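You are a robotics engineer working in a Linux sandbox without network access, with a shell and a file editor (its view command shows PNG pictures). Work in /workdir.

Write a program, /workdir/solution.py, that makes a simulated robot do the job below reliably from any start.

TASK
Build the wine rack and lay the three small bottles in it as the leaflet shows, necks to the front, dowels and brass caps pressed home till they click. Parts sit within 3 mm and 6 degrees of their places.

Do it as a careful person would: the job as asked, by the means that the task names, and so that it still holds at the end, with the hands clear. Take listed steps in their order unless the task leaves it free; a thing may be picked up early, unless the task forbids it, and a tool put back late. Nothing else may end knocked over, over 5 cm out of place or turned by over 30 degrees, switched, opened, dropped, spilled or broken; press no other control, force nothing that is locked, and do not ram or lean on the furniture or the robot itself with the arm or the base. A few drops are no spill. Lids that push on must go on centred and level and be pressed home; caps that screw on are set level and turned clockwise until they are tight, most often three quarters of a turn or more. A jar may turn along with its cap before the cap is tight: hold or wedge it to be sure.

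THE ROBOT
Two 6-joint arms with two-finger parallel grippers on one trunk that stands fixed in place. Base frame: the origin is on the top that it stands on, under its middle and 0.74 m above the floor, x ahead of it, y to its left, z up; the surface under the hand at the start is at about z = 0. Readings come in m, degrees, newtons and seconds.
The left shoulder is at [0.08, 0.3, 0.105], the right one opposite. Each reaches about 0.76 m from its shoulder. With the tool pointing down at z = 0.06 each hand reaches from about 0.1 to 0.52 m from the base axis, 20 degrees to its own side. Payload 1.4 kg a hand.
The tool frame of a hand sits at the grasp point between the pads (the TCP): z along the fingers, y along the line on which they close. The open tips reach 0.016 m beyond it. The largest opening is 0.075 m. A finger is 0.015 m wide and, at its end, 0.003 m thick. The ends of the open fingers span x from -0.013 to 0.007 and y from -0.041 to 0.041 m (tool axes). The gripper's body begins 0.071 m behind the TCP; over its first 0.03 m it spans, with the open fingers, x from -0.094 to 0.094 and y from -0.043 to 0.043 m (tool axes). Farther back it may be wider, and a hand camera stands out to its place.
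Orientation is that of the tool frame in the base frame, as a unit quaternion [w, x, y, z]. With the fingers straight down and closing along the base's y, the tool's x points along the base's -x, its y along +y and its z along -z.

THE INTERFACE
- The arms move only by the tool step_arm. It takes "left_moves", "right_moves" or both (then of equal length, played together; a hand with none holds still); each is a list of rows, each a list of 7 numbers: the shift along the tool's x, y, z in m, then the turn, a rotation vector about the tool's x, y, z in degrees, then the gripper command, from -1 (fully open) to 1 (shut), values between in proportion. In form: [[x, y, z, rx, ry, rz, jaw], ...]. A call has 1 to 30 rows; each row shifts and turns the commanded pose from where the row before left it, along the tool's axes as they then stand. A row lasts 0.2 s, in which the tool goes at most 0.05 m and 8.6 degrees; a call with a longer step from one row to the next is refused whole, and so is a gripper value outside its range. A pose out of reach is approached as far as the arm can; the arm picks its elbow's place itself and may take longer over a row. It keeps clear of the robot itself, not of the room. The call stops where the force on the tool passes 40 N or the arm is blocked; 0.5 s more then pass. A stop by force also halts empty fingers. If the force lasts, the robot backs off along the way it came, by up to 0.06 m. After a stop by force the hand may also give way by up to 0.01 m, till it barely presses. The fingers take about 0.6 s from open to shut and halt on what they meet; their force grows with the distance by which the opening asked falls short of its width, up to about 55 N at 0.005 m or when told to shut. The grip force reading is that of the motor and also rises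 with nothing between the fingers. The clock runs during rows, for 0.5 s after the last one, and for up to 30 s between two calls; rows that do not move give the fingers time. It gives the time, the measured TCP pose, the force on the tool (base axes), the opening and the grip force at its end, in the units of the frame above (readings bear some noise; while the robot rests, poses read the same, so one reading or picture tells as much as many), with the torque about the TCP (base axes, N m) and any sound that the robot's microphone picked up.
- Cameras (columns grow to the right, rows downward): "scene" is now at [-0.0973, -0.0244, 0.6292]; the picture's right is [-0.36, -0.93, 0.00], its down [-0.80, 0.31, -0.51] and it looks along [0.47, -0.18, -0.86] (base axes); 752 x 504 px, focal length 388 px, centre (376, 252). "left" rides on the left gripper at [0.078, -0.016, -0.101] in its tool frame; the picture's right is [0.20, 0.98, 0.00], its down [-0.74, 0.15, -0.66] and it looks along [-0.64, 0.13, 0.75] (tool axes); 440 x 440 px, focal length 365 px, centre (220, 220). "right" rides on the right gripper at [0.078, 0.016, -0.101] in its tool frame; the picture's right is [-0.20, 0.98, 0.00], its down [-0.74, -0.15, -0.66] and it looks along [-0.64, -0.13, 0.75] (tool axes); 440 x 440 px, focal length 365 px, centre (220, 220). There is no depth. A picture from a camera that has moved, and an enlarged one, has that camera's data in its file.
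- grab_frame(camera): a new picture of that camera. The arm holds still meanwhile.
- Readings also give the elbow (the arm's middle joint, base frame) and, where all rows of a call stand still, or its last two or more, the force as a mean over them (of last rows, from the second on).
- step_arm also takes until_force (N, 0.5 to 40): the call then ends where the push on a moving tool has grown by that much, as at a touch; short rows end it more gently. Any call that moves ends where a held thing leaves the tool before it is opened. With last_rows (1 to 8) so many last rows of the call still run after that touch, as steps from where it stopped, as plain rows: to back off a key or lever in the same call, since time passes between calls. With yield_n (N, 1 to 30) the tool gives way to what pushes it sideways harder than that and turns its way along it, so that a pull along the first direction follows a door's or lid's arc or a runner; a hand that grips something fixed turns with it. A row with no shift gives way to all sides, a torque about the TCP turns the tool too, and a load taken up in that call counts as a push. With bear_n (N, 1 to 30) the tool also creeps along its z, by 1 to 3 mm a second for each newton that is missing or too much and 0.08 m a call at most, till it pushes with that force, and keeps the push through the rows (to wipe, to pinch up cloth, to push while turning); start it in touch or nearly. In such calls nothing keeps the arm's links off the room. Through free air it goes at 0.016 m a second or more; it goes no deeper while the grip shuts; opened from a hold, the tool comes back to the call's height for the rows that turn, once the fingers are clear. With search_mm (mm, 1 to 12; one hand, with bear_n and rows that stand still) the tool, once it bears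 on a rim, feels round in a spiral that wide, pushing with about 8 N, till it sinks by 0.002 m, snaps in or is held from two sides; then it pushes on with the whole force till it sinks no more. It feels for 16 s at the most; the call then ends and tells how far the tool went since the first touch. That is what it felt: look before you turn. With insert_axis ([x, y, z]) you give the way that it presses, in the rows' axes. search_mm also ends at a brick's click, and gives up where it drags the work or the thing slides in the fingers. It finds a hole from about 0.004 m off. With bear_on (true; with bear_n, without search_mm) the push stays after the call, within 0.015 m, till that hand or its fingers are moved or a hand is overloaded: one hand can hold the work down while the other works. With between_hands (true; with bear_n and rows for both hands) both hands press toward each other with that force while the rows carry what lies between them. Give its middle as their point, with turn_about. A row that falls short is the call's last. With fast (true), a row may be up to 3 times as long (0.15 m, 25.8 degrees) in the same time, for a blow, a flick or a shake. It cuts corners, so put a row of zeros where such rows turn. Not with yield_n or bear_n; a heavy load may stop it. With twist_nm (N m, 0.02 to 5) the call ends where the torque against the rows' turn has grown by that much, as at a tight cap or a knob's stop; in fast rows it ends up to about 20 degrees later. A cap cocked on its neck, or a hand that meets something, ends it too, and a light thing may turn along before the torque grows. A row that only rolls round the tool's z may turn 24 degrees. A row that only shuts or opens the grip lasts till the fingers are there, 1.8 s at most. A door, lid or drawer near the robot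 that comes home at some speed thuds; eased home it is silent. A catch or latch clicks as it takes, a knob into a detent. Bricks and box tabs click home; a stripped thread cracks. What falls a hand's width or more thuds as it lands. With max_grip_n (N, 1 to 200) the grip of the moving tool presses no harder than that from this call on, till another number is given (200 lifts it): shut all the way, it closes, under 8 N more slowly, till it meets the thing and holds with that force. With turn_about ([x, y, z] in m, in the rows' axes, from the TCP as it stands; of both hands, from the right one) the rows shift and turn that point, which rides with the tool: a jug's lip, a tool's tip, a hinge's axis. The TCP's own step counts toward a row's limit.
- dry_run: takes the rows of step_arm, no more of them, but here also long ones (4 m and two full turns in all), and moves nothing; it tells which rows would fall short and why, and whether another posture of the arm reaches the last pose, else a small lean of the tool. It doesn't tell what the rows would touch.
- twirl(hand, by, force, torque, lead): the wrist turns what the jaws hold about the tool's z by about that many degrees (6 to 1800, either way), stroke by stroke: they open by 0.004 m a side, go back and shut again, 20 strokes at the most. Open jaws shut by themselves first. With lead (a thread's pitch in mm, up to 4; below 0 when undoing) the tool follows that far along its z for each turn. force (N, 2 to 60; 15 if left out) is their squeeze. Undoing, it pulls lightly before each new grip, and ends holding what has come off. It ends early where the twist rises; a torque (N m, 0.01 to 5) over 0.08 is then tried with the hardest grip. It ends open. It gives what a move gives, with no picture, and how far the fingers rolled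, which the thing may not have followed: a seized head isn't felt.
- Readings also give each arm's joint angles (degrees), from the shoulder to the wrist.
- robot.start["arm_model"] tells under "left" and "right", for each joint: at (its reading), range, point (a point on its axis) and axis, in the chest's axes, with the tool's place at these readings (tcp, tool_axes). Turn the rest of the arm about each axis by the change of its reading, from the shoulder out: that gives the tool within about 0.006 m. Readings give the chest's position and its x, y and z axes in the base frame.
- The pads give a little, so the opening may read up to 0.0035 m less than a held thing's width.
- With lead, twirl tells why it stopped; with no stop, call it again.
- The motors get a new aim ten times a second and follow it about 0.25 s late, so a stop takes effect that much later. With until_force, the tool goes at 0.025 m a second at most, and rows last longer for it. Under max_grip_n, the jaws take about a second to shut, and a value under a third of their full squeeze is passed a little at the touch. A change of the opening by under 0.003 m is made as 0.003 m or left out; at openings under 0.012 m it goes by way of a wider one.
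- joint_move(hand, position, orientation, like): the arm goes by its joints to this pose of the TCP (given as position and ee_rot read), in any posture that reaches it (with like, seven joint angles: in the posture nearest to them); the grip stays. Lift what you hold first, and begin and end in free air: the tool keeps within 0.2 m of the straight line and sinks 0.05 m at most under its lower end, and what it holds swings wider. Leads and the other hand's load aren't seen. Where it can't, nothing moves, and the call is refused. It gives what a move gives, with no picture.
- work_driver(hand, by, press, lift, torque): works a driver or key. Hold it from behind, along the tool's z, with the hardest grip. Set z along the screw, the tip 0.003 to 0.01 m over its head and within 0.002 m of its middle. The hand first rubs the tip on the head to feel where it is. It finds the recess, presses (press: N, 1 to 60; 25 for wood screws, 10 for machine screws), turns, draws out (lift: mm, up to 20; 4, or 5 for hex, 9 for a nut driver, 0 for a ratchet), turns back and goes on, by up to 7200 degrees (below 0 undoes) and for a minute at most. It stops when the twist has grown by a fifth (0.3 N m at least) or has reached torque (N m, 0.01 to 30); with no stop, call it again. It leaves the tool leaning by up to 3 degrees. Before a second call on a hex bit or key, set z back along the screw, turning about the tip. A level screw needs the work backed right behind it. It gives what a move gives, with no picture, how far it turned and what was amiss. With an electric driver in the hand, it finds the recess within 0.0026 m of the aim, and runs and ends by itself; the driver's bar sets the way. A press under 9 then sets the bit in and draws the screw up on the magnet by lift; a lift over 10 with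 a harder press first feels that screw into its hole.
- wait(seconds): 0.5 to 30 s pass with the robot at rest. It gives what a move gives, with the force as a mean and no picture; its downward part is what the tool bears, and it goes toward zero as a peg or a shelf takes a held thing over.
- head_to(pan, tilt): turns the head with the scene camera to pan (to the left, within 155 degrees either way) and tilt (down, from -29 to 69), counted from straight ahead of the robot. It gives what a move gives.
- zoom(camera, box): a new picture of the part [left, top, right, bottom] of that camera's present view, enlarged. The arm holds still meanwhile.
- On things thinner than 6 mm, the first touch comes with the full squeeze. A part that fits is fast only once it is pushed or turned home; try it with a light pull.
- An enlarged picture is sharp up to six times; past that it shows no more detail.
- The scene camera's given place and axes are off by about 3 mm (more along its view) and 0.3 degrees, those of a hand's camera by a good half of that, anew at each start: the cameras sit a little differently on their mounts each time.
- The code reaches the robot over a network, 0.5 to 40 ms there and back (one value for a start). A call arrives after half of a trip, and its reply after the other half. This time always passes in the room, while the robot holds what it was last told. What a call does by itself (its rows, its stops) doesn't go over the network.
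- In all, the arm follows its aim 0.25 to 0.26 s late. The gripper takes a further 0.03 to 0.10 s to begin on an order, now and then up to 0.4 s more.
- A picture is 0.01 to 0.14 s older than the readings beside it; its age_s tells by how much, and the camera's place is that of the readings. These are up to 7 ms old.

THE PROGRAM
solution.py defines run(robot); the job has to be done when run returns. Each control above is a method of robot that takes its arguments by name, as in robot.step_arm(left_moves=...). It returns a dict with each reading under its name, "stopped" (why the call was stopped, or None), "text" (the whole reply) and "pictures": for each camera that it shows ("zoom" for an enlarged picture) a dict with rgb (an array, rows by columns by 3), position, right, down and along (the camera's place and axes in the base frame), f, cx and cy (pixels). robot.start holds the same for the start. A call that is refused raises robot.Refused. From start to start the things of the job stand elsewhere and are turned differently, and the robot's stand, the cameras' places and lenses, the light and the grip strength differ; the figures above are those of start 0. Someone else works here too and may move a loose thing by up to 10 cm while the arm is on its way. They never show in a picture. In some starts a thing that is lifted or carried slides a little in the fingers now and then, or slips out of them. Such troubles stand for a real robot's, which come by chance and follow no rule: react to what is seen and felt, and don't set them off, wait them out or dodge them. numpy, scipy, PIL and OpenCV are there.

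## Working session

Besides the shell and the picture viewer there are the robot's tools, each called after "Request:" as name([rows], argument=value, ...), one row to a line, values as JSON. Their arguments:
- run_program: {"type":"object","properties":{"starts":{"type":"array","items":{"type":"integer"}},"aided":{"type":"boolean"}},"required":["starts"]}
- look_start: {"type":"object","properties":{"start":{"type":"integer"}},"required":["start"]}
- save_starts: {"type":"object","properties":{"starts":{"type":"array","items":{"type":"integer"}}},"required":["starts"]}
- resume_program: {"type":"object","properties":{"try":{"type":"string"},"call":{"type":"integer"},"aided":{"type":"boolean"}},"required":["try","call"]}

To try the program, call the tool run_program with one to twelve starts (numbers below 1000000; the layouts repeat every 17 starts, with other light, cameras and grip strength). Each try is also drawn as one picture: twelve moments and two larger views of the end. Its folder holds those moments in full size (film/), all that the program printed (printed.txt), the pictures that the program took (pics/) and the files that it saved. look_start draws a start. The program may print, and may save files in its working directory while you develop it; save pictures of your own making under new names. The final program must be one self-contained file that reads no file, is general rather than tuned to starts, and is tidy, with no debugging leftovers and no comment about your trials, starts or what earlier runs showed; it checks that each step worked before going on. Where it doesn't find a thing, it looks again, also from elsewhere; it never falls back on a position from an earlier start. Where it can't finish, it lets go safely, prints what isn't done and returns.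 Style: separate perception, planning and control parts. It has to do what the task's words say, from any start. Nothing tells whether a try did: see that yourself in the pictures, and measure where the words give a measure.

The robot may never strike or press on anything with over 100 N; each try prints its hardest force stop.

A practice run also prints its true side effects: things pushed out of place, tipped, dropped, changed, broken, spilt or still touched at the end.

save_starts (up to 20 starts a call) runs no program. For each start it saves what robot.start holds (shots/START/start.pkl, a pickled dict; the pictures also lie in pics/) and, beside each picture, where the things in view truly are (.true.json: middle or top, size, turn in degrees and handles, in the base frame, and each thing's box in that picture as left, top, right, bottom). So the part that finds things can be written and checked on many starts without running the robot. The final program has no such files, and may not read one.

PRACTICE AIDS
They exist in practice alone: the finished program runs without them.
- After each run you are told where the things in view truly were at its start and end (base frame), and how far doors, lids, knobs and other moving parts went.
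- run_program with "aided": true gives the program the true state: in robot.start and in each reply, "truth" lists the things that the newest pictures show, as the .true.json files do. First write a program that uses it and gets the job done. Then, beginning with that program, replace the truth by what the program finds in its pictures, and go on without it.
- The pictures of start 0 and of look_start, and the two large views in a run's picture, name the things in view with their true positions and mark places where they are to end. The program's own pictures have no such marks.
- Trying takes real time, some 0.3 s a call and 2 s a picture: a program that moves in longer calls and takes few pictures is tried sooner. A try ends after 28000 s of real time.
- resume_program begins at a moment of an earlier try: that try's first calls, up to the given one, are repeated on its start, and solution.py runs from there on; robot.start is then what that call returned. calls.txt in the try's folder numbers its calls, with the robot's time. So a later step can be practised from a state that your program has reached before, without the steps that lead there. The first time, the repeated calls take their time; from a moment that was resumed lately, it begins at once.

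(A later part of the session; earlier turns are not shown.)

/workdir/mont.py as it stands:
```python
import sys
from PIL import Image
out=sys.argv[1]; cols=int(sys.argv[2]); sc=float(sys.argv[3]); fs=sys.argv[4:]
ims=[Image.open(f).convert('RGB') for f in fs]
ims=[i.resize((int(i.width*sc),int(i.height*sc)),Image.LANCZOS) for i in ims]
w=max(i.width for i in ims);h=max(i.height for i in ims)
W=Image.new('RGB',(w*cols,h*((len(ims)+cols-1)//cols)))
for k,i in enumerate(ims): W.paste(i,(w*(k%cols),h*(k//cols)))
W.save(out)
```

View /workdir/runs/043_start665/film.png

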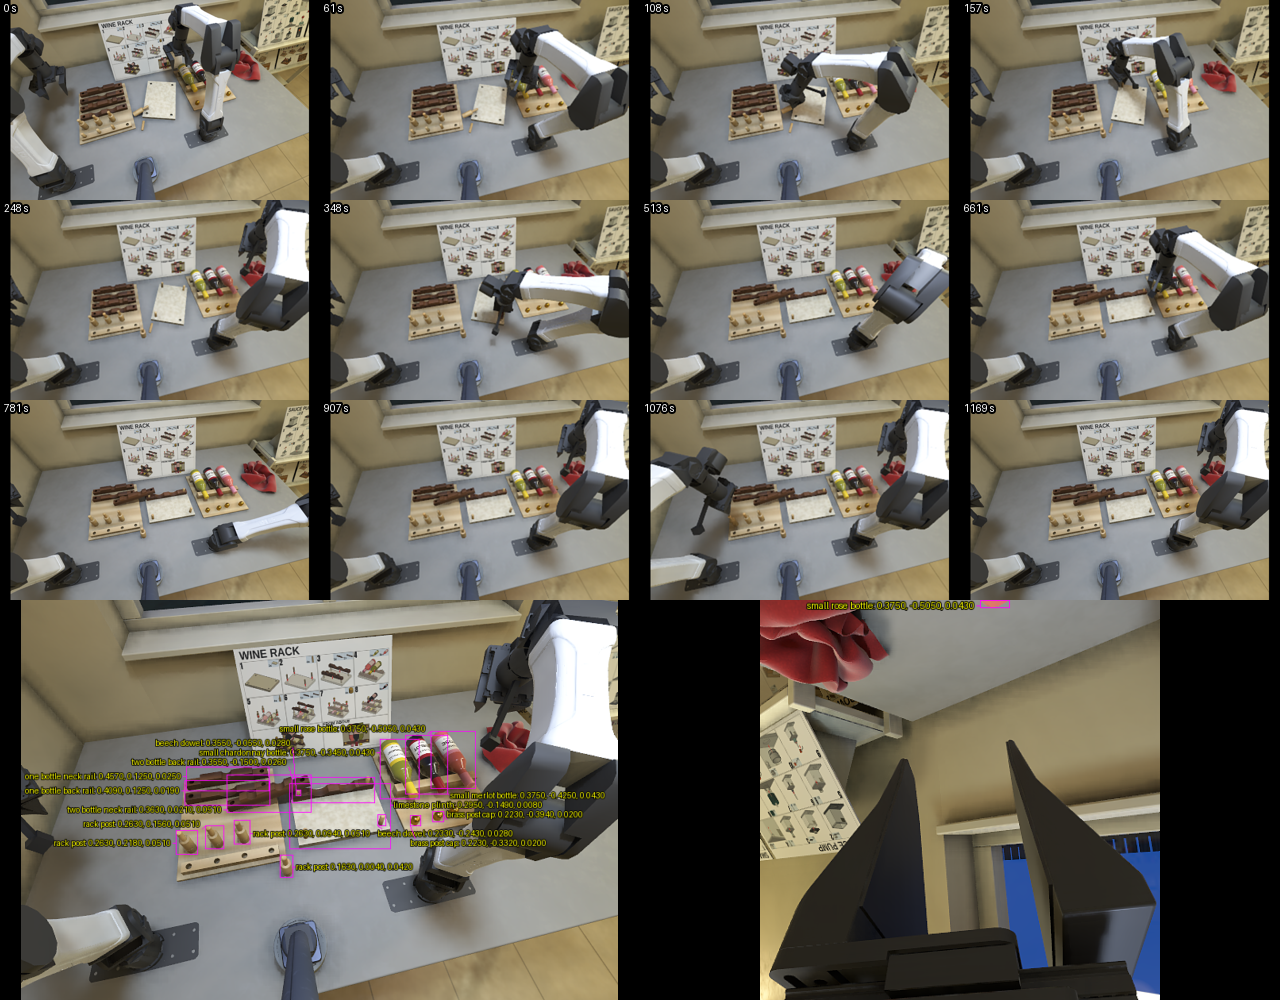

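```bash
cd /workdir; ls runs/043_start665/pics | wc -l; ls runs/043_start665/film; cat src/50_search.py
```

```text
402
00_0s.png
01_61s.png
02_108s.png
03_157s.png
04_248s.png
05_348s.png
06_513s.png
07_661s.png
08_781s.png
09_907s.png
10_1076s.png
11_1169s.png
# ======================================================================================
# Perception: searching a picture for the kit's parts
# ======================================================================================

def stances(kind):
    """The ways in which a part may rest, as groups of poses over a spot of the ground."""
    shape = SHAPES[kind]
    step = 6 * MM / shape.reach
    if kind in FIXTURES:
        return [[turn(EZ, yaw) @ turn(EY, 30 * DEG * (kind == "leaflet"))
                 for yaw in np.arange(-20 * DEG, 20 * DEG, step)]]
    if not isinstance(shape, Turned):
        rolls = [(0, np.pi)] + [(np.pi / 2, 2 * np.pi), (np.pi, np.pi)] * (kind in RAILS)
        return [[turn(EZ, yaw) @ grounded(shape, turn(EX, roll)) for yaw in np.arange(0, span, step)]
                for roll, span in rolls]
    lying = [shift(z=shape.radius * np.cos(rise)) @ turn(EZ, yaw) @ turn(EY, np.pi / 2 - rise)
             for rise in ([0, 16 * DEG] if kind == "post" else [0])
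             for yaw in np.arange(0, np.pi if kind == "dowel" else 2 * np.pi, min(step, 30 * DEG))]
    return [[np.eye(4)], lying]


def grounded(shape, T):
    """T, shifted so that the shape lies on the ground with its middle over the origin."""
    return shift(*-apply(T, shape.middle)[:2], -apply(T, shape.skin)[:, 2].min()) @ T


def roll_of(T):
    return np.arctan2(T[2, 1], T[2, 2])


def rolled(shape, T, angle):
    """The pose of a bar after it has rolled over its lowest edge, the one ahead if it lies flat."""
    heights = apply(T @ turn(EX, 0.01 * angle), shape.skin * (0, 1, 1))[:, 2]
    edge = shape.skin[heights.argmin()]
    return T @ shift(*edge) @ turn(EX, angle) @ shift(*-edge)


class Search:
    """Scores poses of parts by the colours and the edges of one picture that known things leave unexplained."""
    BURNT = np.log(14 + 238)

    def __init__(self, view, camera, ground, leniency):
        self.view = view.scaled(min(view.f, 720 * camera[2, 3] / abs(camera[2, 2])))
        self.back, self.ground, self.leniency, self.known = inv(camera), ground, leniency, np.zeros((0, 4))
        self.edges = np.array([cv2.dilate(m, np.ones((3, 3), np.uint8)) for m in self.view.edge_maps(0.8)])
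        self.edges[:, [0, -1]] = self.edges[:, :, [0, -1]] = 0.3
        self.open = np.pad(np.ones(self.view.size[::-1] - 2, np.float32), 1, constant_values=0.3)
        self.tone = cv2.blur(self.view.tone, (3, 3))
        uv = self.view.pixels(apply(self.back, self.spots(12 * MM)))
        tones = sample(self.tone, uv[self.view.inside(uv)])
        colours, warmth = np.c_[tones.mean(1), -np.diff(tones)], tones[:, 0] - tones[:, 2]
        bare = (warmth <= np.median(warmth)) & (colours[:, 0] > np.median(colours[:, 0]) - 0.6)
        self.table = np.median(colours[bare], 0)

    def spots(self, step):
        xy = np.stack(np.meshgrid(*(np.arange(a, b, step) for a, b in WORK_AREA.T)), -1).reshape(-1, 2)
        spots = np.c_[xy, np.zeros(len(xy))]
        return spots + np.outer(self.ground(spots), EZ)

    def block(self, shape, T):
        """Marks what a large thing covers as telling nothing by its colour."""
        P = apply(self.back @ T, list(product(*zip(shape.low, shape.high))) if shape is not BOTTLE else shape.skin)
        if P[:, 2].min() > 0.02:
            cv2.fillConvexPoly(self.open, cv2.convexHull(np.round(self.view.pixels(P)).astype(np.int32)), 0.3)

    def likeness(self, kind, tone):
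        """How well colours suit a kind of part; a channel that is burnt out may have been brighter."""
        light, red, yellow = np.float32(self.table + LOOKS[kind][0])
        r, g, b = np.moveaxis(tone, -1, 0)
        b = np.where(b > self.BURNT, np.maximum(b, light - (red + 2 * yellow) / 3), b)
        g = np.where(g > self.BURNT, np.maximum(g, b + yellow), g)
        r = np.where(r > self.BURNT, np.maximum(r, g + red), r)
        offs = (r + g + b) / 3 - light, r - g - red, g - b - yellow
        return np.exp(-0.5 * sum(np.square(np.square(off / (width * self.leniency)))
                                 for off, width in zip(offs, LOOKS[kind][1])))

    def tint(self, kind, T):
        """How well the picture's colours suit a part at T."""
        uv = self.view.pixels(apply(self.back @ T, np.array(LOOKS[kind][2]) * MM))
        return self.likeness(kind, sample(self.tone, uv)).mean()

    def explain(self, shape, T, covers):
        """Takes the edges of a known thing out."""
        M = self.back @ T
        X, D, _ = visible_edges(self.view, shape, M, [(s, self.back @ S, grow) for s, S, grow in covers], 1.5)
        uv, normal = project_edges(self.view, M, X, D)
        self.known = np.r_[self.known, np.c_[uv, normal]]
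        step = max(shape.reach / 75 * self.view.f / M[2, 3], 1.5)
        for centre, (nx, ny), k in zip(uv, normal, direction_bins(normal)):
            ends = np.round(centre + step / 2 * np.array([(ny, -nx), (-ny, nx)])).astype(int).tolist()
            for near in (k - 1, k, (k + 1) % 8):
                cv2.line(self.edges[near], *ends, 0.25, 3)

    def merit(self, view, shape, T, covers):
        """How well a sharp view shows the sides and the ends of a round part at T, beyond the known edges."""
        M = self.back @ T
        X, D, W = visible_edges(view, shape, M, [(s, self.back @ S, grow) for s, S, grow in covers], 3)
        if not len(X):
            return 0.0
        offset, clear = match_edges(view, *project_edges(view, M, X, D), 3)
        uv, normal = project_edges(self.view, M, X, D)
        near = self.known[((self.known[:, :2] > uv.min(0) - 3) & (self.known[:, :2] < uv.max(0) + 3)).all(1)]
        apart = uv[:, None] - near[:, :2]
        in_line = (abs((apart * near[:, 2:]).sum(-1)) < 1.2) & (abs(normal @ near[:, 2:].T) > 0.93)
        old = (in_line & (norm(apart) < 2.5)).any(1)
        met, merits = clear * np.exp(-0.5 * (offset / 1.4) ** 2), []
        _, all_D, all_W = visible_edges(view, shape, M, (), 3)
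        for lengthwise in (True, False):
            telling = W * (1 - 0.85 * old) * ((abs(D[:, 2]) > 0.7) == lengthwise)
            prior = 0.12 * all_W @ ((abs(all_D[:, 2]) > 0.7) == lengthwise) + 1e-6
            merits.append((telling @ met + prior / 3) / (telling.sum() + prior))
        return np.mean(merits) - 0.15 * np.average(old, weights=W)

    def lookup(self, maps, layers, P, offsets):
        """The maps' values at the points P (camera frame) for each of their offsets."""
        (width, height), P = self.view.size, P.astype(np.float32)
        scale = np.float32(self.view.f) / np.maximum(P[:, 2] + offsets[:, 2:], 1e-3)
        u, v = ((P[:, k] + offsets[:, k:k + 1]) * scale + np.float32(self.view.c[k] + 0.5) for k in (0, 1))
        u, v = u.clip(0, width - 1).astype(np.int32), v.clip(0, height - 1).astype(np.int32)
        return maps.take((layers * height + v) * width + u)

    def propose(self, kind, group):
        """Yields the likeliest poses of a part, the best first."""
        shape, marks = SHAPES[kind], np.array(LOOKS[kind][2]) * MM
        likeness = np.minimum(self.likeness(kind, self.tone), self.open)
        if shape.reach < 50 * MM:
            likeness *= cv2.dilate(self.edges.max(0), np.ones((15, 15), np.uint8)) > 0.45
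        spots, found = self.spots((3.5 if shape.reach > 50 * MM else 2.5) * MM), []
        cells = np.floor(spots[:, :2] / 0.16) @ (1, 100)
        for cell in np.unique(cells):
            here = spots[cells == cell]
            centre = self.back @ shift(*here.mean(0))
            offsets = ((here - here.mean(0)) @ self.back[:3, :3].T).astype(np.float32)
            for stance in group:
                M = centre @ stance
                tint = self.lookup(likeness, 0, apply(M, marks), offsets).mean(1)
                keep = np.flatnonzero(tint > 0.5)
                if M[2, 3] < 0.05 or not len(keep):
                    continue
                X, D, W = shape.outline(inv(M)[:3, 3], shape.reach / 7)
                bins = direction_bins(project_edges(self.view, M, X, D)[1]).astype(np.int32)
                score = self.lookup(self.edges, bins, apply(M, X), offsets[keep]) @ (W / W.sum()) * tint[keep] ** 0.3
                for _ in range(3):
                    best = score.argmax()
                    found.append((score[best], shift(*here[keep[best]]) @ stance))
                    score[norm(here[keep] - here[keep[best]]) < 15 * MM] = 0
        chosen, ends = [], [shape.middle, (shape.high + shape.middle) / 2 * (EZ if isinstance(shape, Turned) else EX)]
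        for score, T in sorted(found, key=lambda entry: -entry[0]):
            if score > 0.3 and all(norm(apply(T, ends) - others).max() > 12 * MM for others in chosen):
                chosen.append(apply(T, ends))
                yield T
```

```bash
cd /workdir; cp solution.py dev/final043.py; ls runs/043_start665/pics | grep png | tail -30 | tr '\n' ' '; cat dev/hooks.py; cat dev/rs.py dev/st.py
```

```text
595_right.png 598_right.png 604_left.png 607_left.png 615_scene.png 616_zoom.png 617_zoom.png 618_zoom.png 619_zoom.png 620_zoom.png 621_zoom.png 625_right.png 628_right.png 631_right.png 634_right.png 639_left.png 643_left.png 651_scene.png 652_zoom.png 653_zoom.png 654_zoom.png 655_zoom.png 656_zoom.png 657_zoom.png 661_right.png 664_right.png 667_right.png 670_right.png 675_left.png 679_left.png 

# ---------------- development hooks ----------------
import pickle, time, os, sys, traceback, functools, glob
np.set_printoptions(precision=1, suppress=True, linewidth=200)
NAMES = {'limestone plinth': 'plinth', 'two bottle back rail': 'low back rail', 'two bottle neck rail': 'low neck rail', 'one bottle back rail': 'top back rail', 'one bottle neck rail': 'top neck rail', 'brass post cap': 'cap', 'rack post': 'post', 'beech dowel': 'dowel', 'small rose bottle': 'rose', 'small merlot bottle': 'merlot', 'small chardonnay bottle': 'chardonnay'}
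class Dev:
    n = 0; t = 0; troubles = 0; robot = None; depth = 0; pics = 0; truth = []; log = None; job = None; heard = []
def say(*a):
    if Dev.log is None: Dev.log = open('dev.txt', 'a')
    print('%d %.0fs' % (Dev.n, Dev.t), ' ' * Dev.depth, *a, file=Dev.log); Dev.log.flush()
class Proxy:
    def __getattr__(self, name):
        if name.startswith('__'): raise AttributeError(name)
        if name in ('start', 'Refused'): return getattr(Dev.robot, name)
        def call(**kw):
            r = getattr(Dev.robot, name)(**kw)
            Dev.n += 1; Dev.t = r.get('t', Dev.t); Dev.last = r if 't' in r else Dev.last
            if r.get('truth'): Dev.truth = r['truth']
            for l in r['text'].splitlines():
                if l.startswith('heard'): say('!!', l)
            if r.get('stopped'): say('!! stopped', r['stopped'])
            s = dict(r); s['pictures'] = {c: {k: v for k, v in p.items() if k != 'rgb'} for c, p in r.get('pictures', {}).items()}
            with open('log.pkl', 'ab') as f: pickle.dump((Dev.n, name, kw, s), f)
            return r
        return call
def pname(p): return p.kind.replace(' rail', '').replace(' ', '_') + (str([q for q in Dev.job.bench.parts if q.kind == p.kind].index(p)) if p.kind in ('dowel', 'post', 'cap') else '')
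def short(a):
    if isinstance(a, Part): return pname(a) + str(np.round(a.middle * 1e3).astype(int))
    if isinstance(a, Hold): return 'hold(%s lean %d x %d z %d slack %.0f cost %.1f head %d roll %d)' % (a.hand, np.degrees(np.arctan2(a.grasp.tool[0, 2], -a.grasp.tool[2, 2])), a.grasp.tool[0, 3] * 1e3, a.grasp.tool[2, 3] * 1e3, a.slack * 1e3, a.cost, np.degrees(bearing(-a.tool[:, 0])), np.degrees(a.tool[2, 1]))
    if isinstance(a, Arm): return a.hand
    if isinstance(a, Place): return 'place(%s %d %d)' % (a.kind, a.local[0, 3] * 1e3, a.local[1, 3] * 1e3)
    return ''
def trace(cls, name, after=None, quiet=False):
    f = getattr(cls, name)
    @functools.wraps(f)
    def g(self, *a, **k):
        if not quiet: say(name, *map(short, a))
        Dev.depth += 1
        try: r = f(self, *a, **k)
        except Missed as e:
            if not getattr(e, 'said', 0): say('** ', e); e.said = 1; Dev.troubles += 1
            raise
        finally: Dev.depth -= 1
        if after: say(' ' + name + ':', after(self, r, *a, **k))
        return r
    setattr(cls, name, g)
def rel(p):
    pl = Dev.job.bench.plinth; T = inv(pl.pose) @ p.pose
    return '%s at %s ax %s' % (pname(p), T[:3, 3] * 1e3, np.degrees(T[:2, 2]) if p.kind not in BOTTLES else np.degrees(T[[0, 2], 2])) + (' yaw %.1f' % np.degrees(wrap(bearing(T[:, 0]), np.pi)) if p.kind in RAILS else '')
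def terr(p):
    c = [q for q in Dev.truth if NAMES.get(q['name']) == p.kind and norm(p.middle - q['centre']) < .02]
    return 'err %s' % ((p.middle - min(c, key=lambda q: norm(p.middle - q['centre']))['centre']) * 1e3) if c else ''
def state(arm):
    return 'F %s gap %.1f ' % (np.array(Dev.last[arm.hand + '_force']), arm.gap * 1e3) + (rel(arm.load) + ' ' + terr(arm.load) if arm.load else 'tool %s' % (arm.tool[:3, 3] * 1e3))
def inhand(arm):
    T = inv(arm.load.offset); return 'inhand %s lean %.1f roll %.1f' % (T[:3, 3] * 1e3, np.degrees(np.arctan2(T[0, 2], -T[2, 2])), np.degrees(T[1, 2]))
_look = Bench.look
def look(self, view, camera, slide=None):
    before = {p: p.middle for p in self.known()}; t = time.process_time()
    if Dev.keep: pickle.dump((self, camera, slide, View(view.rgb, view.f, view.c, view.T)), open('look%03d.pkl' % Dev.n, 'wb'))
    s = _look(self, view, camera, slide); t = time.process_time() - t
    out = []
    for p, v in s.items():
        if p.kind == 'finger':
            if v < .5: out.append('fin %.2f' % v)
        elif p.state == 'held' or v < .6 or norm(p.middle - before[p]) > .001 or len(s) < 6:
            out.append('%s %.2f' % (pname(p), v) + (' d%s' % ((p.middle - before[p]) * 1e3) if norm(p.middle - before[p]) > .0005 else ''))
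    say('look', camera, 'f%d n%d cpu%.1f' % (view.f, len(s), t), '|'.join(out))
    im = view.rgb.copy(); back = inv(self.cameras[camera].pose)
    parts = self.known() + (self.linkages[camera].fingers if camera in SIDE else [])
    cov = [(a, back @ b, c) for a, b, c in self.covers(camera, parts)]; Ms = [(p.shape, back @ p.pose, 0.) for p in parts]
    for i, (sh, M, _) in enumerate(Ms):
        P = apply(M, sh.skin)
        if not (view.inside(view.pixels(P)) & (P[:, 2] > .02)).any(): continue
        X, D, W = visible_edges(view, sh, M, Ms[:i] + Ms[i + 1:] + cov, 4)
        for u in np.round(project_edges(view, M, X, D)[0]).astype(int): im[u[1], u[0]] = (0, 255, 255)
    cv2.imwrite('v%03d.jpg' % Dev.n, im[..., ::-1], [cv2.IMWRITE_JPEG_QUALITY, 93, cv2.IMWRITE_JPEG_SAMPLING_FACTOR, cv2.IMWRITE_JPEG_SAMPLING_FACTOR_444])
    return s
Bench.look = look
def errors(job):
    out = []
    for q in Dev.truth:
        c = job.bench.known(NAMES.get(q['name'], '?'))
        if c:
            p = min(c, key=lambda p: norm(p.middle - q['centre'])); e = (p.middle - q['centre']) * 1e3
            if norm(e) > 4: out.append('%s %s' % (pname(p), e))
    return ' '.join(out)
for n in ('grip', 'unload', 'put_down', 'thread', 'drag', 'lay', 'mend', 'nudge'): trace(Skills, n)
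trace(Skills, 'true_up', lambda s, r, arm, *a: state(arm), True)
trace(Bench, 'refute'); trace(Skills, 'inspect', lambda s, r, p: short(p) + ' ' + terr(p))
trace(Job, 'clear')
trace(Skills, 'fit', lambda s, r, arm, place: rel(place.part) + ' ' + terr(place.part) + ' plinth ' + terr(s.bench.plinth) if place.part else 'NOT PLACED')
trace(Skills, 'seat', lambda s, r, arm, *a: state(arm), True)
_refit = Bench.refit
def refit(self, view, camera, part):
    before = part.pose; r = _refit(self, view, camera, part); d = untwist(inv(before) @ part.pose)
    if norm(d) > 1e-9 or part.state != 'held': say('~~ refit', pname(part), part.state, '%.2f' % r, (part.pose - before)[:3, 3] * 1e3, np.degrees(d[3:]))
    return r
Bench.refit = refit
_see = Skills.see
def see(self, camera, *a, **k):
    try: return _see(self, camera, *a, **k)
    finally:
        if camera in SIDE and self.arms[camera].load: say('  ' + inhand(self.arms[camera]), terr(self.arms[camera].load))
Skills.see = see
trace(Skills, 'see', None, True); trace(Skills, 'go', None, True); trace(Skills, 'pick', None, True)
trace(Arm, 'close', lambda s, r, *a: state(s), True)
trace(Arm, 'land', lambda s, r, *a: state(s), True)
trace(Arm, 'push', lambda s, r, *a: '%.0f ' % a[2] + state(s), True)
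trace(Arm, 'haul', lambda s, r, T, *a: 'miss %s %.1fdeg ' % ((T[:3, 3] - s.tool[:3, 3]) * 1e3, np.degrees(untwist(T @ inv(s.tool))[5])) + state(s), True)
trace(Arm, 'aim', lambda s, r, *a, **k: 'off %.1f ' % (r[1] * 1e3) + state(s), True)
trace(Job, 'survey', lambda s, r: 'lost %s ' % [p.kind for p in s.bench.lost()] + errors(s))
trace(Job, 'tour', lambda s, r: ' '.join('%s off %s cam %s' % (h, np.degrees(s.bench.belief.mean[s.bench.linkages[h].offsets]), s.bench.belief.mean[s.bench.cameras[h].block][:3] * 1e3) for h in SIDE))
trace(Job, 'free_hands')
_advance = Job.advance
class Stop(Exception): pass
def advance(self):
    tried, self.tried, mishaps, self.mishaps = self.tried, {}, self.mishaps, None
    for v in self.eyes.lenses.values(): v.cache = {}; v.__dict__.pop('tone', None)
    with open('state%03d.pkl' % Dev.n, 'wb') as f: pickle.dump({'job': self, 'n': Dev.n}, f)
    self.tried, self.mishaps = tried, mishaps
    done = sum(bool(p.part) for s in self.bench.steps for p in s)
    say('== advance', done, 'cpu %.0f' % time.process_time(), errors(self))
    if done >= CFG.get('stop', 99) or Dev.troubles >= CFG.get('troubles', 99): raise Stop()
    if CFG.get('moves') and self.calibrated:
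        if not hasattr(Dev, 'moves'):
            Dev.mrng = np.random.default_rng(int(abs(Dev.robot.start['pictures']['scene']['position'][1]) * 1e7)); Dev.moves = [(k, Dev.mrng.integers(a, b + 1)) for k, a, b in CFG['moves']]
        for k, at in list(Dev.moves):
            if done >= at and not self.bench.stale and self.bench.known(k):
                Dev.moves.remove((k, at)); p = self.bench.known(k)[0]; d = Dev.mrng.uniform(.01, .07) * rot(EZ, Dev.mrng.uniform(0, 6.3)) @ EX; yaw = Dev.mrng.uniform(-12, 12)
                T = shift(*d) @ about(p.middle, yaw * DEG) @ p.pose; p.local = (inv(p.parent.pose) if p.parent else np.eye(4)) @ T @ inv(twist(self.bench.belief.mean[p.block]))
                say('DROP-MOVE', k, d * 1e3, '%.0f deg' % yaw)
    for p in self.fitted():
        if self.flaw(p) and p.mends < 2: say('?? flaw', self.flaw(p), rel(p.part), terr(p.part))
    return _advance(self)
Job.advance = advance
_sweep = Arm.sweep
def sweep(self, legs, *a, **k):
    """drop test: opens the jaws part way along a carry"""
    drops = CFG.get('drops')
    if drops and self.load and self.load.state == 'held':
        if not hasattr(Dev, 'rng'):
            Dev.rng = np.random.default_rng(int(abs(Dev.robot.start['pictures']['scene']['position'][0]) * 1e7)); Dev.plan = {kinds: n for kinds, n in drops}
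        for kinds in Dev.plan:
            if any(s in self.load.kind for s in kinds.split()) and Dev.plan[kinds] > 0 and Dev.rng.random() < .6:
                Dev.plan[kinds] -= 1; follow = self.follow
                def cut(path, **kw):
                    del self.follow; n = max(2, int(len(path) * Dev.rng.uniform(.15, .95))); cmds = self.lead(path)
                    say('DROP', short(self.load), 'at', apply(self.linkage.at(path[n - 1]) @ self.load.offset, self.load.shape.middle) * 1e3)
                    self.send(cmds + cmds[-1:], [self.jaw] * max(n - 1, 1) + [jaw_for(self.width + .02)] * (len(cmds) + 1 - max(n - 1, 1)))
                self.follow = cut; break
    return _sweep(self, legs, *a, **k)
Arm.sweep = sweep
trace(Job, 'advance', None, True)
_strain = Arm.strain
def strain(self):
    r = _strain(self)
    if r > 1.2: say('strain %.1f' % r, sys._getframe(1).f_code.co_name)
    return r
Arm.strain = strain
Dev.lands, Dev.fresh = {}, False
_entry, _land, _glide = Skills.entry, Arm.land, Arm.glide
def entry(self, place, spin):
    """skew test: the first landings of a rail are aimed so that one end comes down on top of its peg"""
    T = _entry(self, place, spin)
    if CFG.get('skew') and place.kind in RAILS and Dev.lands.get(place.kind, 0) - Dev.fresh < CFG['skew']:
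        rng = np.random.default_rng([RAILS.index(place.kind), int(abs(Dev.robot.start['pictures']['scene']['position'][1]) * 1e7)])
        T = above(about(apply(T, place.mouths[rng.integers(2)]), rng.choice([-1, 1]) * rng.uniform(0.8, 1.3) * DEG) @ T, rng.uniform(1, 3) * MM)
    return T
def land(self, *a):
    Dev.lands[self.load.kind] = Dev.lands.get(self.load.kind, 0) + 1; Dev.fresh = True
    return _land(self, *a)
def glide(self, *a, **k):
    Dev.fresh = False
    return _glide(self, *a, **k)
Skills.entry, Arm.land, Arm.glide = entry, land, glide
class Unp(pickle.Unpickler):
    def find_class(self, m, n): return globals()[n] if n in globals() and isinstance(globals()[n], type) and not m.startswith(('numpy', 'scipy')) else super().find_class(m, n)
_run = run
def run(robot):
    Dev.robot, Dev.last, Dev.keep = robot, robot.start, CFG.get('keep')
    pickle.dump(dict(robot.start), open('start.pkl', 'wb'))
    if __name__ not in sys.modules or not hasattr(sys.modules[__name__], 'Job'):
        import types; m = types.ModuleType(__name__); m.__dict__.update(globals()); sys.modules[__name__] = m
    try:
        if robot.start.get('t', 1) > 0 and 'resume' in CFG:
            d = Unp(open(CFG['resume'], 'rb')).load(); job = Dev.job = d['job']; Dev.n = d['n']
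            job.tried = {p: [] for p in job.bench.parts}; job.mishaps = (Missed, robot.Refused)
            for p in job.bench.parts: p.shape = SHAPES[p.kind]
            for l in job.bench.linkages.values(): l.barred = getattr(l, 'barred', [])
            if 'exec' in CFG: exec(CFG['exec'], globals(), {'job': job})
            job.work(); job.report()
        else:
            init = Job.__init__
            def hooked(self, r): Dev.job = self; init(self, r)
            Job.__init__ = hooked
            _run(Proxy())
    except Stop: pass
    except Exception: say(traceback.format_exc()); print(traceback.format_exc()[-600:])
    job = Dev.job
    print('done', sum(bool(p.part) for s in job.bench.steps for p in s), 'troubles', Dev.troubles, 't', Dev.t, 'cpu %.0f' % time.process_time(), 'MB', __import__('resource').getrusage(0).ru_maxrss // 1024)
_relock = Bench.relock
def relock(self, view, hand, parts, slide, match):
    r = _relock(self, view, hand, parts, slide, match)
    if r is not match:
        L = self.linkages[hand]; f = lambda k: np.mean([k.support[p] for p in parts if p.parent is not L and k.seen[p] > 10])
        say('~~ relock %.2f -> %.2f' % (f(match), f(r)), 'tool', (L.linear(r.mean)[0] - L.pose)[:3, 3] * 1e3, 'plinth', (self.plinth.linear(r.mean)[0] - self.plinth.pose)[:3, 3] * 1e3)
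    return r
Bench.relock = relock
"""rs.py RUN N: redoes the survey that follows state N with the present code; writes pics/rs.png and /tmp/rs.pkl"""
import sys,pickle,time,numpy as np,cv2
import st,replay
def resurvey(run,n,insist=False):
    m,job=st.load(run,n);b=job.bench;F=replay.Fake(f'/workdir/runs/{run}',n);v=None
    for k,name,kw,r in F.log:
        if name=='grab_frame' and kw['camera']=='scene' and v is None:
            w=m.View.of(dict(r['pictures']['scene'],rgb=cv2.imread(F.files[k])[...,::-1].copy()));v=w.crop(w.pixels(m.apply(m.inv(w.T),list(m.product(*m.WORK_AREA.T,(0,.09))))),4).scaled(1000)
        elif name=='zoom' and v is not None: v.paste(m.View.of(dict(r['pictures']['zoom'],rgb=cv2.imread(F.files[k])[...,::-1].copy())))
        elif v is not None: break
    b.cameras['scene'].local=v.T
    b.linkages['left'].update(m.PARKED['left'],.075);b.linkages['right'].update(m.ASIDE[1],.075)
    m.Dev.keep=0;m.Dev.log=open('/tmp/rs.txt','w');import os;os.chdir('/tmp');m.Dev.n=0
    b.review(v,'scene',insist);b.look(v,'scene');os.chdir('/workdir/dev')
    b.linkages['right'].update(m.PARKED['right'],.075)
    cv2.imwrite('/workdir/pics/rs.png',cv2.imread('/tmp/v000.jpg'))
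    return m,job,v
if __name__=='__main__':
    m,job,v=resurvey(sys.argv[1],int(sys.argv[2]));b=job.bench
    print('lost',[p.kind for p in b.lost()]);print(open('/tmp/rs.txt').read()[-600:])
    for p in b.known(*m.RAILS): print(p.kind,p.state,np.round(p.middle*1e3),'roll %.1f yaw %.1f pitch %.1f'%tuple(np.degrees([m.roll_of(p.pose),m.bearing(p.pose[:,0]),p.pose[2,0]])))
    job.tried={};job.mishaps=None
    for v in job.eyes.lenses.values(): v.cache={};v.__dict__.pop('tone',None)
    pickle.dump({'job':job,'n':0},open('/tmp/rs.pkl','wb'))
"""st.load('019_start112', 135) -> module, job"""
import glob, numpy as np
from replay import module
def load(run, n=None, m=None):
    m = m or module()
    f = run if run.endswith('.pkl') else f'/workdir/runs/{run}/state{n:03d}.pkl' if n else sorted(glob.glob(f'/workdir/runs/{run}/state*.pkl'))[-1]
    job = m.Unp(open(f, 'rb')).load()['job']; m.Dev.job = job
    job.tried = {p: [] for p in job.bench.parts}
    job.troubles = getattr(job, 'troubles', 0); job.pushed = np.zeros(3); job.misses = m.Counter()
    job.bench.front = getattr(job.bench, 'front', job.bench.plinth.pose[:3, 0]); job.bench.refuted = [(*r, 1.0)[:3] for r in job.bench.refuted]
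    for p in job.bench.parts: p.shape = m.SHAPES[p.kind]
    for l in job.bench.linkages.values(): l.barred = getattr(l, 'barred', [])
    return m, job
```

```bash
cd /workdir; cat src/40_belief.py
```

```text
# ======================================================================================
# Perception: one Kalman filter over the cameras' mounts, the arms' errors and the parts' places
# ======================================================================================

def spread(shifts, turns):
    """A covariance of a twist from deviations in mm and degrees."""
    return np.diag(np.r_[np.broadcast_to(shifts, 3) * MM, np.broadcast_to(turns, 3) * DEG] ** 2)


class Belief:
    """A Gaussian over all unknowns, which their owners hold as blocks."""

    def __init__(self):
        self.mean, self.cov = np.zeros(0), np.zeros((0, 0))

    def add(self, cov, mean=0.0):
        block = slice(len(self.mean), len(self.mean) + len(cov))
        self.mean, self.cov = np.r_[self.mean, np.broadcast_to(mean, len(cov))], np.pad(self.cov, (0, len(cov)))
        self.cov[block, block] = cov
        return block

    def reset(self, block, cov):
        self.mean[block] = self.cov[block] = self.cov[:, block] = 0
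        self.cov[block, block] = cov

    def loosen(self, block, cov, keep=1.0):
        """Adds uncertainty to a block, of whose old value only the share keep lasts."""
        self.mean[block] *= keep
        self.cov[block] *= keep
        self.cov[:, block] *= keep
        self.cov[block, block] += cov

    def observe(self, gradient, error, noise):
        """Takes in one measured number that is off by this error from what the mean gives."""
        reach = self.cov @ gradient
        gain = reach / (gradient @ reach + noise ** 2)
        self.mean, self.cov = self.mean + gain * error, self.cov - np.outer(gain, reach)


class Frame:
    """A pose that hangs on a parent frame (or the room), uncertain by a twist in its own axes."""

    def __init__(self, belief, parent, local, cov):
        self.belief, self.parent, self.local = belief, parent, local
        self.block = None if cov is None else belief.add(cov)

    def linear(self, x):
        """The pose for the unknowns x, and its twist in the room for a change of each of them."""
        T, J = self.parent.linear(x) if self.parent else (np.eye(4), np.zeros((6, len(x))))
        T = T @ self.local
        if self.block:
            T = T @ twist(x[self.block])
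            J[:, self.block] += adjoint(T)
        return T, J

    @property
    def pose(self):
        return self.linear(self.belief.mean)[0]

    @property
    def offset(self):
        """The pose in the parent's frame."""
        return self.local @ twist(self.belief.mean[self.block]) if self.block else self.local

    def attach(self, parent, T, cov, axes=None):
        """Hangs the frame on a parent at the room pose T; cov is for a twist of the axes (default: level at T)."""
        A = adjoint(inv(T) @ (shift(*T[:3, 3]) if axes is None else axes))
        self.parent, self.local = parent, inv(parent.pose) @ T if parent else T
        self.belief.reset(self.block, A @ cov @ A.T)

    def doubt(self, cov, axes=None):
        """Adds the uncertainty of a twist of the frame axes (default: level at its own place)."""
        T = self.pose
        A = adjoint(inv(T) @ (shift(*T[:3, 3]) if axes is None else axes))
        self.belief.loosen(self.block, A @ cov @ A.T)

    def reframe(self, T):
        """Calls another room pose the frame's own, for a thing that looks the same there."""
        change, cov = inv(self.pose) @ T, self.belief.cov
        self.local, self.belief.mean[self.block] = self.offset @ change, 0
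        cov[self.block] = adjoint(inv(change)) @ cov[self.block]
        cov[:, self.block] = cov[:, self.block] @ adjoint(inv(change)).T


class Part(Frame):
    """A frame with a shape; its state is lost, loose, held, fitted or built in."""

    def __init__(self, belief, kind, shape, parent=None, cov=np.zeros((6, 6))):
        super().__init__(belief, parent, np.eye(4), cov)
        self.kind, self.shape, self.state, self.clicked = kind, shape, "lost", False

    @property
    def middle(self):
        return apply(self.pose, self.shape.middle)

    @property
    def upright(self):
        return self.pose[2, 2] > 0.85

    @property
    def toppled(self):
        return self.kind not in BOTTLES and self.pose[2, 2] < 0.995


class Linkage:
    """Where an arm's tool truly is: joint offsets, sag, a shifted base and a rest that varies with the posture."""
    REST = spread(0.5, 0.15)

    def __init__(self, belief, hand):
        self.belief, self.hand, self.angles, self.barred = belief, hand, None, []
        self.offsets = belief.add(np.eye(6) * (1.5 * DEG) ** 2)
        self.sag = belief.add(np.diag(np.array([0, 0.04, 0.06, 0.25, 0.4, 0]) * DEG) ** 2,
                              np.array([0, 0.04, 0.07, 0.45, 1.0, 0]) * DEG)
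        self.base, self.rest = belief.add(spread(5, 0.7)), belief.add(self.REST)
        self.fingers = [Part(belief, "finger", FINGERS[side], self, cov=None) for side in (1, -1)]

    def linear(self, x, angles=None):
        angles = self.angles if angles is None else angles
        torques, B = weight_torques(self.hand, angles), twist(x[self.base])
        T, points, axes = forward(self.hand, angles + x[self.offsets] + x[self.sag] * torques)
        T = B @ T @ twist(x[self.rest])
        J = np.zeros((6, len(x)))
        J[:, self.offsets] = adjoint(B) @ np.c_[np.cross(points, axes), axes].T
        J[:, self.sag] = J[:, self.offsets] * torques
        J[:, self.base], J[:, self.rest] = adjoint(B), adjoint(T)
        return T, J

    @property
    def pose(self):
        return self.at(self.angles)

    def at(self, angles):
        return self.linear(self.belief.mean, angles)[0]

    def solve(self, T, rounds=2):
        """The angles at which the tool truly is at T, or None."""
        x = self.belief.mean
        bent = inverse(self.hand, inv(twist(x[self.base])) @ T @ inv(twist(x[self.rest])))
        if bent is None:
            return None
        angles = bent - x[self.offsets]
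        for _ in range(rounds):
            angles = bent - x[self.offsets] - x[self.sag] * weight_torques(self.hand, angles)
        return angles

    def update(self, angles, gap):
        if self.angles is not None:
            keep = np.exp(-norm(angles - self.angles) / (40 * DEG))
            self.belief.loosen(self.rest, (1 - keep ** 2) * self.REST, keep)
        self.angles = angles
        for finger, side in zip(self.fingers, (1, -1)):
            finger.local = shift(y=side * gap / 2)

    def body(self, angles):
        """The arm as shapes with their poses."""
        T, points = self.at(angles), forward(self.hand, angles)[1]
        pieces = [(finger.shape, T @ finger.local) for finger in self.fingers] + [(PALM, T), (HAND_CAMERA, T)]
        joints = [points[0] * (1, 1, 0), *points[1:4], points[5]]
        for a, b in zip(joints, joints[1:]):
            axis = unit(b - a)
            along = pose(rot(unit(np.cross(EZ, axis)), np.arccos(axis[2])), a)
            pieces.append((Shape(cylinders=[(0.036, -0.035, norm(b - a) + 0.035)]), along))
        return pieces


class Match:
    """The outcome of laying parts on a picture: a new mean and covariance, and how well their edges were met."""

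    def __init__(self, mean, cov, support, seen):
        self.mean, self.cov, self.support, self.seen = mean, cov, support, seen


STRETCH = 0.7 * MM * 24 * MM


def align(belief, view, camera, parts, covers, slide=()):
    """An iterated Kalman step that lays the parts' edges on the picture's; covers are (shape, room pose, margin).

    Light makes things look a little larger or smaller than they are, so each part may swell and stretch as a whole.
    """
    def relate(x):
        C, Jc = camera.linear(x)
        back = inv(C)
        frames = [part.linear(x) for part in parts]
        return back, [back @ T for T, _ in frames], np.concatenate([adjoint(back) @ (J - Jc) for _, J in frames])

    def outlines(back, poses):
        fixed = [(shape, back @ T, grow) for shape, T, grow in covers]
        moving = [(part.shape, M, 1.2 * MM if part.kind == "finger" else 0.0) for part, M in zip(parts, poses)]
        return [visible_edges(view, part.shape, M, fixed + moving[:i] + moving[i + 1:])
                for i, (part, M) in enumerate(zip(parts, poses))]

    x, count = belief.mean.copy(), len(parts)
    back, poses, J = relate(x)
    edges = outlines(back, poses)
    blocks = [slice(6 * i, 6 * i + 6) for i in range(count)]
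    S, spans = J @ belief.cov @ J.T, np.full(count, 2.5)
    for i, (M, (X, D, _)) in enumerate(zip(poses, edges)):
        if len(X):
            G = edge_gradients(view, apply(M, X), project_edges(view, M, X, D)[1])
            spans[i] += 2.5 * np.sqrt(np.percentile(((G @ S[blocks[i], blocks[i]]) * G).sum(1), 80))
    final = False
    for turn_number in range(12):
        flat = [project_edges(view, M, X, D) for M, (X, D, _) in zip(poses, edges)]
        wide = [i for i in range(count)
                if turn_number == 0 and parts[i] in slide and spans[i] > 12 and len(edges[i][0])]
        if wide:
            uv, normal, W = (np.concatenate([(*flat[i], edges[i][2])[k] for i in wide]) for k in range(3))
            slid = ((best_slide(view, uv, normal, W, min(spans[wide].max(), 110)) - uv) * normal).sum(1)
            slid = dict(zip(wide, np.split(slid, np.cumsum([len(edges[i][0]) for i in wide])[:-1])))
        spans = np.minimum(spans, 36)
        rows = {}
        for i, (M, (X, _, W), (uv, normal)) in enumerate(zip(poses, edges, flat)):
            if len(X) and (i in wide or not wide):
                P = apply(M, X)
                offset, clear = (slid[i], np.ones(len(X))) if i in wide else match_edges(view, uv, normal, spans[i])
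                noise = np.hypot(0.5, 0.12 * MM * view.f / np.median(P[:, 2]))
                G = edge_gradients(view, P, normal)
                shape = parts[i].shape
                growth = np.array([0.7 * noise * np.median(P[:, 2]) / view.f * shape.outward(X),
                                   STRETCH / shape.reach ** 2 * (X - shape.middle)])
                rows[i] = G, offset, W * clear, noise, (G[:, :3] * (growth @ M[:3, :3].T)).sum(-1)
        S, moved, step = J @ belief.cov @ J.T, J @ (x - belief.mean), np.zeros(6 * count)
        for tight in (0.6, 0.4, 0.25, 0.25):
            A, b = np.zeros((6 * count, 6 * count)), np.zeros(6 * count)
            for i, (G, offset, W, noise, swell) in rows.items():
                width = max(tight * spans[i], 1.5 * noise)
                w = W / (1 + len(W) / 40) / max(noise, 0.1 * spans[i]) ** 2
                if i not in wide:
                    w = w / (1 + ((offset - G @ step[blocks[i]]) / width) ** 2) ** 2
                weighted = G.T * w - (G.T * w) @ swell.T @ np.linalg.solve(np.eye(2) + (swell * w) @ swell.T, swell * w)
                A[blocks[i], blocks[i]], b[blocks[i]] = weighted @ G, weighted @ offset
            gain = np.linalg.inv(np.eye(6 * count) + A @ S)
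            pull = gain @ (b + A @ moved)
            step = S @ pull - moved
        reach = belief.cov @ J.T
        x = belief.mean + reach @ pull
        if final:
            break
        final = spans.max() <= 4
        back, poses, J = relate(x)
        if wide or final or turn_number == 2:
            edges = outlines(back, poses)
        spans = np.maximum(np.minimum(spans * 0.65, 20 if wide else 36), 2.5)
    support, seen = dict.fromkeys(parts, 0.0), dict.fromkeys(parts, 0.0)
    for i, (G, offset, W, noise, swell) in rows.items():
        seen[parts[i]] = edges[i][2].sum()
        support[parts[i]] = W @ np.exp(-0.5 * ((offset - G @ step[blocks[i]]) / (2.5 * noise)) ** 2) / seen[parts[i]]
    cov = belief.cov - reach @ gain @ A @ reach.T
    return Match(x, (cov + cov.T) / 2, support, seen)
```

```bash
cd /workdir; python mont.py pics/m.png 3 0.8 runs/043_start665/pics/{652,653,654,655,656,657}_zoom.png; python mont.py pics/m2.png 3 1.1 runs/043_start665/pics/{661_right,664_right,667_right,670_right,675_left,679_left}.png; cat runs/043_start665/pics/652_zoom.json; cat dev/replay.py
```

```text
{"position": [-0.0894, -0.015, 0.6347], "right": [-0.2079, -0.9782, 0.0], "down": [-0.8008, 0.1702, -0.5743], "along": [0.5617, -0.1194, -0.8187], "f": 956.3, "cx": 1002.7, "cy": 322.7, "age_s": 0.039}"""replay.py RUN [STATE_N] [UNTIL_N]: runs the present dev build on a try's logged replies (in /tmp/rp)."""
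import sys, os, glob, pickle, json, types, shutil
import numpy as np, cv2, time
time.sleep = lambda s: None
class End(BaseException): pass
def load_log(run):
    f = open(run + '/log.pkl', 'rb'); out = []
    while True:
        try: out.append(pickle.load(f))
        except Exception: return out
class Fake:
    class Refused(Exception): pass
    def __init__(self, run, first=0, until=10**9):
        self.run, self.log, self.until = run, load_log(run), until
        files = sorted(f for f in glob.glob(run + '/pics/*.png') if not os.path.basename(f).startswith('000'))
        files.sort(key=lambda f: int(os.path.basename(f).split('_')[0]))
        shots = [e[0] for e in self.log if e[3].get('pictures')]
        self.files = dict(zip(shots, files))
        self.log = [e for e in self.log if e[0] > first]
        self.start = pickle.load(open(run + '/start.pkl', 'rb')) if os.path.exists(run + '/start.pkl') else {'t': 0}
        if first: self.start = dict(self.start, t=1)
    def __getattr__(self, name):
        if name.startswith('__'): raise AttributeError(name)
        def call(**kw):
            if not self.log or self.log[0][0] > self.until: raise End()
            n, was, okw, r = self.log.pop(0)
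            if was != name: print('call', n, 'was', was, 'now', name); raise End()
            for p in r['pictures'].values(): p['rgb'] = cv2.imread(self.files[n])[..., ::-1].copy()
            return r
        return call
def module():
    src = ''.join(open(f).read() for f in sorted(glob.glob('/workdir/src/[1-9]*.py'))) + open('/workdir/dev/hooks.py').read() + '\nCFG = {}\n'
    m = types.ModuleType('sol'); sys.modules['sol'] = m; open('/tmp/sol.py', 'w').write(src); exec(compile(src, '/tmp/sol.py', 'exec'), m.__dict__); return m
def replay(run, first=0, until=10**9, m=None, **cfg):
    run = glob.glob(f'/workdir/runs/{run}')[0]; m = m or module()
    shutil.rmtree('/tmp/rp', ignore_errors=True); os.makedirs('/tmp/rp'); os.chdir('/tmp/rp')
    m.CFG.update(cfg)
    if first: m.CFG['resume'] = f'{run}/state{first:03d}.pkl'
    try: m.run(Fake(run, first, until))
    except End: pass
    return m
if __name__ == '__main__':
    replay(sys.argv[1], *map(int, sys.argv[2:])); print(open('/tmp/rp/dev.txt').read())
```

View /workdir/pics/m2.png

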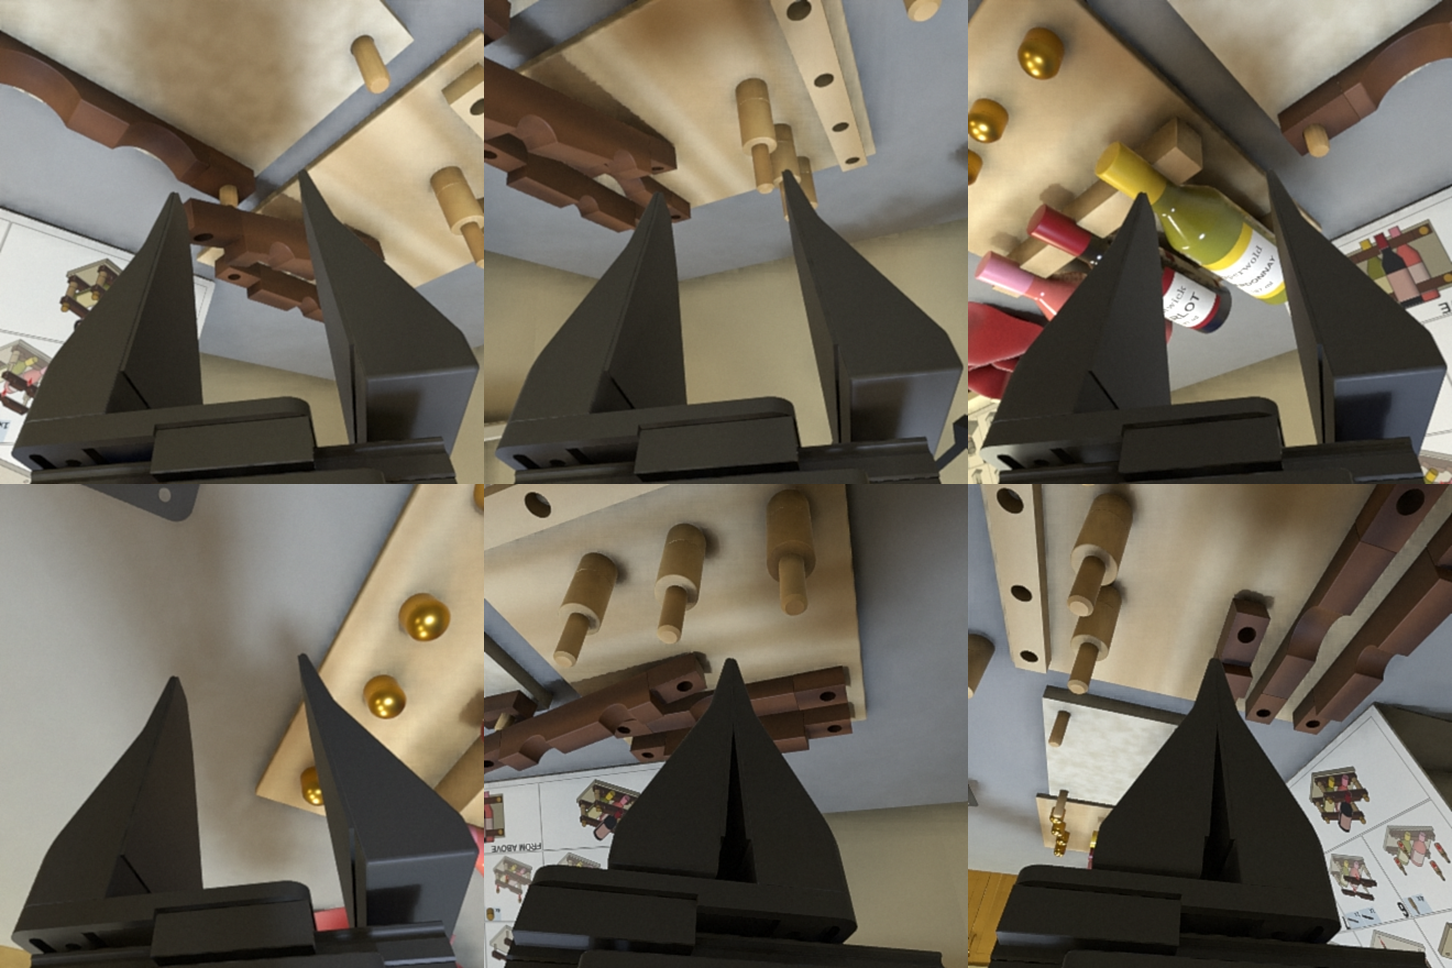

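```bash
cd /workdir; for f in runs/03[1-9]*/dev.txt runs/040*/dev.txt; do if grep -q "held thing left" $f && ! grep -q "DROP " $f; then echo "== $f"; grep -B6 -A0 "!! stopped.*held thing" $f | grep -E "grip|put_down|fit |inhand|stopped" | cut -c1-170 | tail -6; fi; done | head -90; ls runs | cut -c1-3 | uniq -c | tr '\n' ' '; df -h /workdir | tail -1
```

```text
== runs/031_start459/dev.txt
245 338s    grip low_neck[365 119  25] hold(left lean 20 x 0 z 19 slack 9 cost 0.7 head -90 roll 0)
255 357s    !! stopped stopped in row 5 (left hand): the held thing left the tool; the commanded pose is now the measured one
== runs/033_start512/dev.txt
415 567s    grip top_back[410 125  19] hold(right lean 29 x -34 z 19 slack 9 cost 2.4 head 90 roll 0)
425 583s    !! stopped stopped in row 7 (right hand): the held thing left the tool; the commanded pose is now the measured one
== runs/033_start523/dev.txt
289 406s    grip low_neck[365 124  25] hold(left lean 20 x 0 z 19 slack 9 cost 0.7 head -89 roll 0)
300 425s       inhand [ 0.6  0.1 18.7] lean 19.7 roll -0.2 
300 425s   fit left place(low neck rail 0 -60)
302 429s     !! stopped stopped in row 5 (left hand): the held thing left the tool; the commanded pose is now the measured one
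== runs/034_start561/dev.txt
285 377s    grip low_neck[363 126  25] hold(left lean 20 x 0 z 19 slack 9 cost 0.6 head -90 roll 0)
296 396s    !! stopped stopped in row 5 (left hand): the held thing left the tool; the commanded pose is now the measured one
== runs/035_start567/dev.txt
790 964s    grip top_back[410 123  19] hold(right lean 20 x -34 z 19 slack 9 cost 1.7 head 89 roll 0)
799 978s       inhand [-34.2  -0.2  19.5] lean 20.5 roll 0.1 
799 978s   fit right place(top back rail 0 60)
801 982s     !! stopped stopped in row 8 (right hand): the held thing left the tool; the commanded pose is now the measured one
== runs/038_start600/dev.txt
639 843s    grip top_back[360 173  19] hold(left lean 20 x -34 z 19 slack 9 cost 0.7 head -89 roll 0)
647 854s       inhand [-34.9   0.2  19. ] lean 20.0 roll 0.2 
647 854s   fit left place(top back rail 0 60)
649 858s     !! stopped stopped in row 9 (left hand): the held thing left the tool; the commanded pose is now the measured one
== runs/039_start612/dev.txt
509 676s    grip top_neck[460 127  25] hold(left lean 20 x -24 z 19 slack 9 cost 1.0 head -89 roll 0)
519 694s       inhand [-24.5   0.   18. ] lean 20.2 roll -0.1 
519 694s   fit left place(top neck rail 0 -60)
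521 698s     !! stopped stopped in row 6 (left hand): the held thing left the tool; the commanded pose is now the measured one
      1 002       1 003       1 004       1 005       2 006       1 007       1 008       1 009       1 010       9 011       8 012       2 013       1 014       2 015       4 016       6 019       1 020       1 021      11 022       7 023       1 024       8 025       6 026       6 027       4 028       4 029       8 030      12 031       8 032      12 033      12 034      12 035       1 036       6 037       6 038      12 039      12 040       1 041      12 042      12 043 /dev/vda        252G   26G   56G  32% /
```

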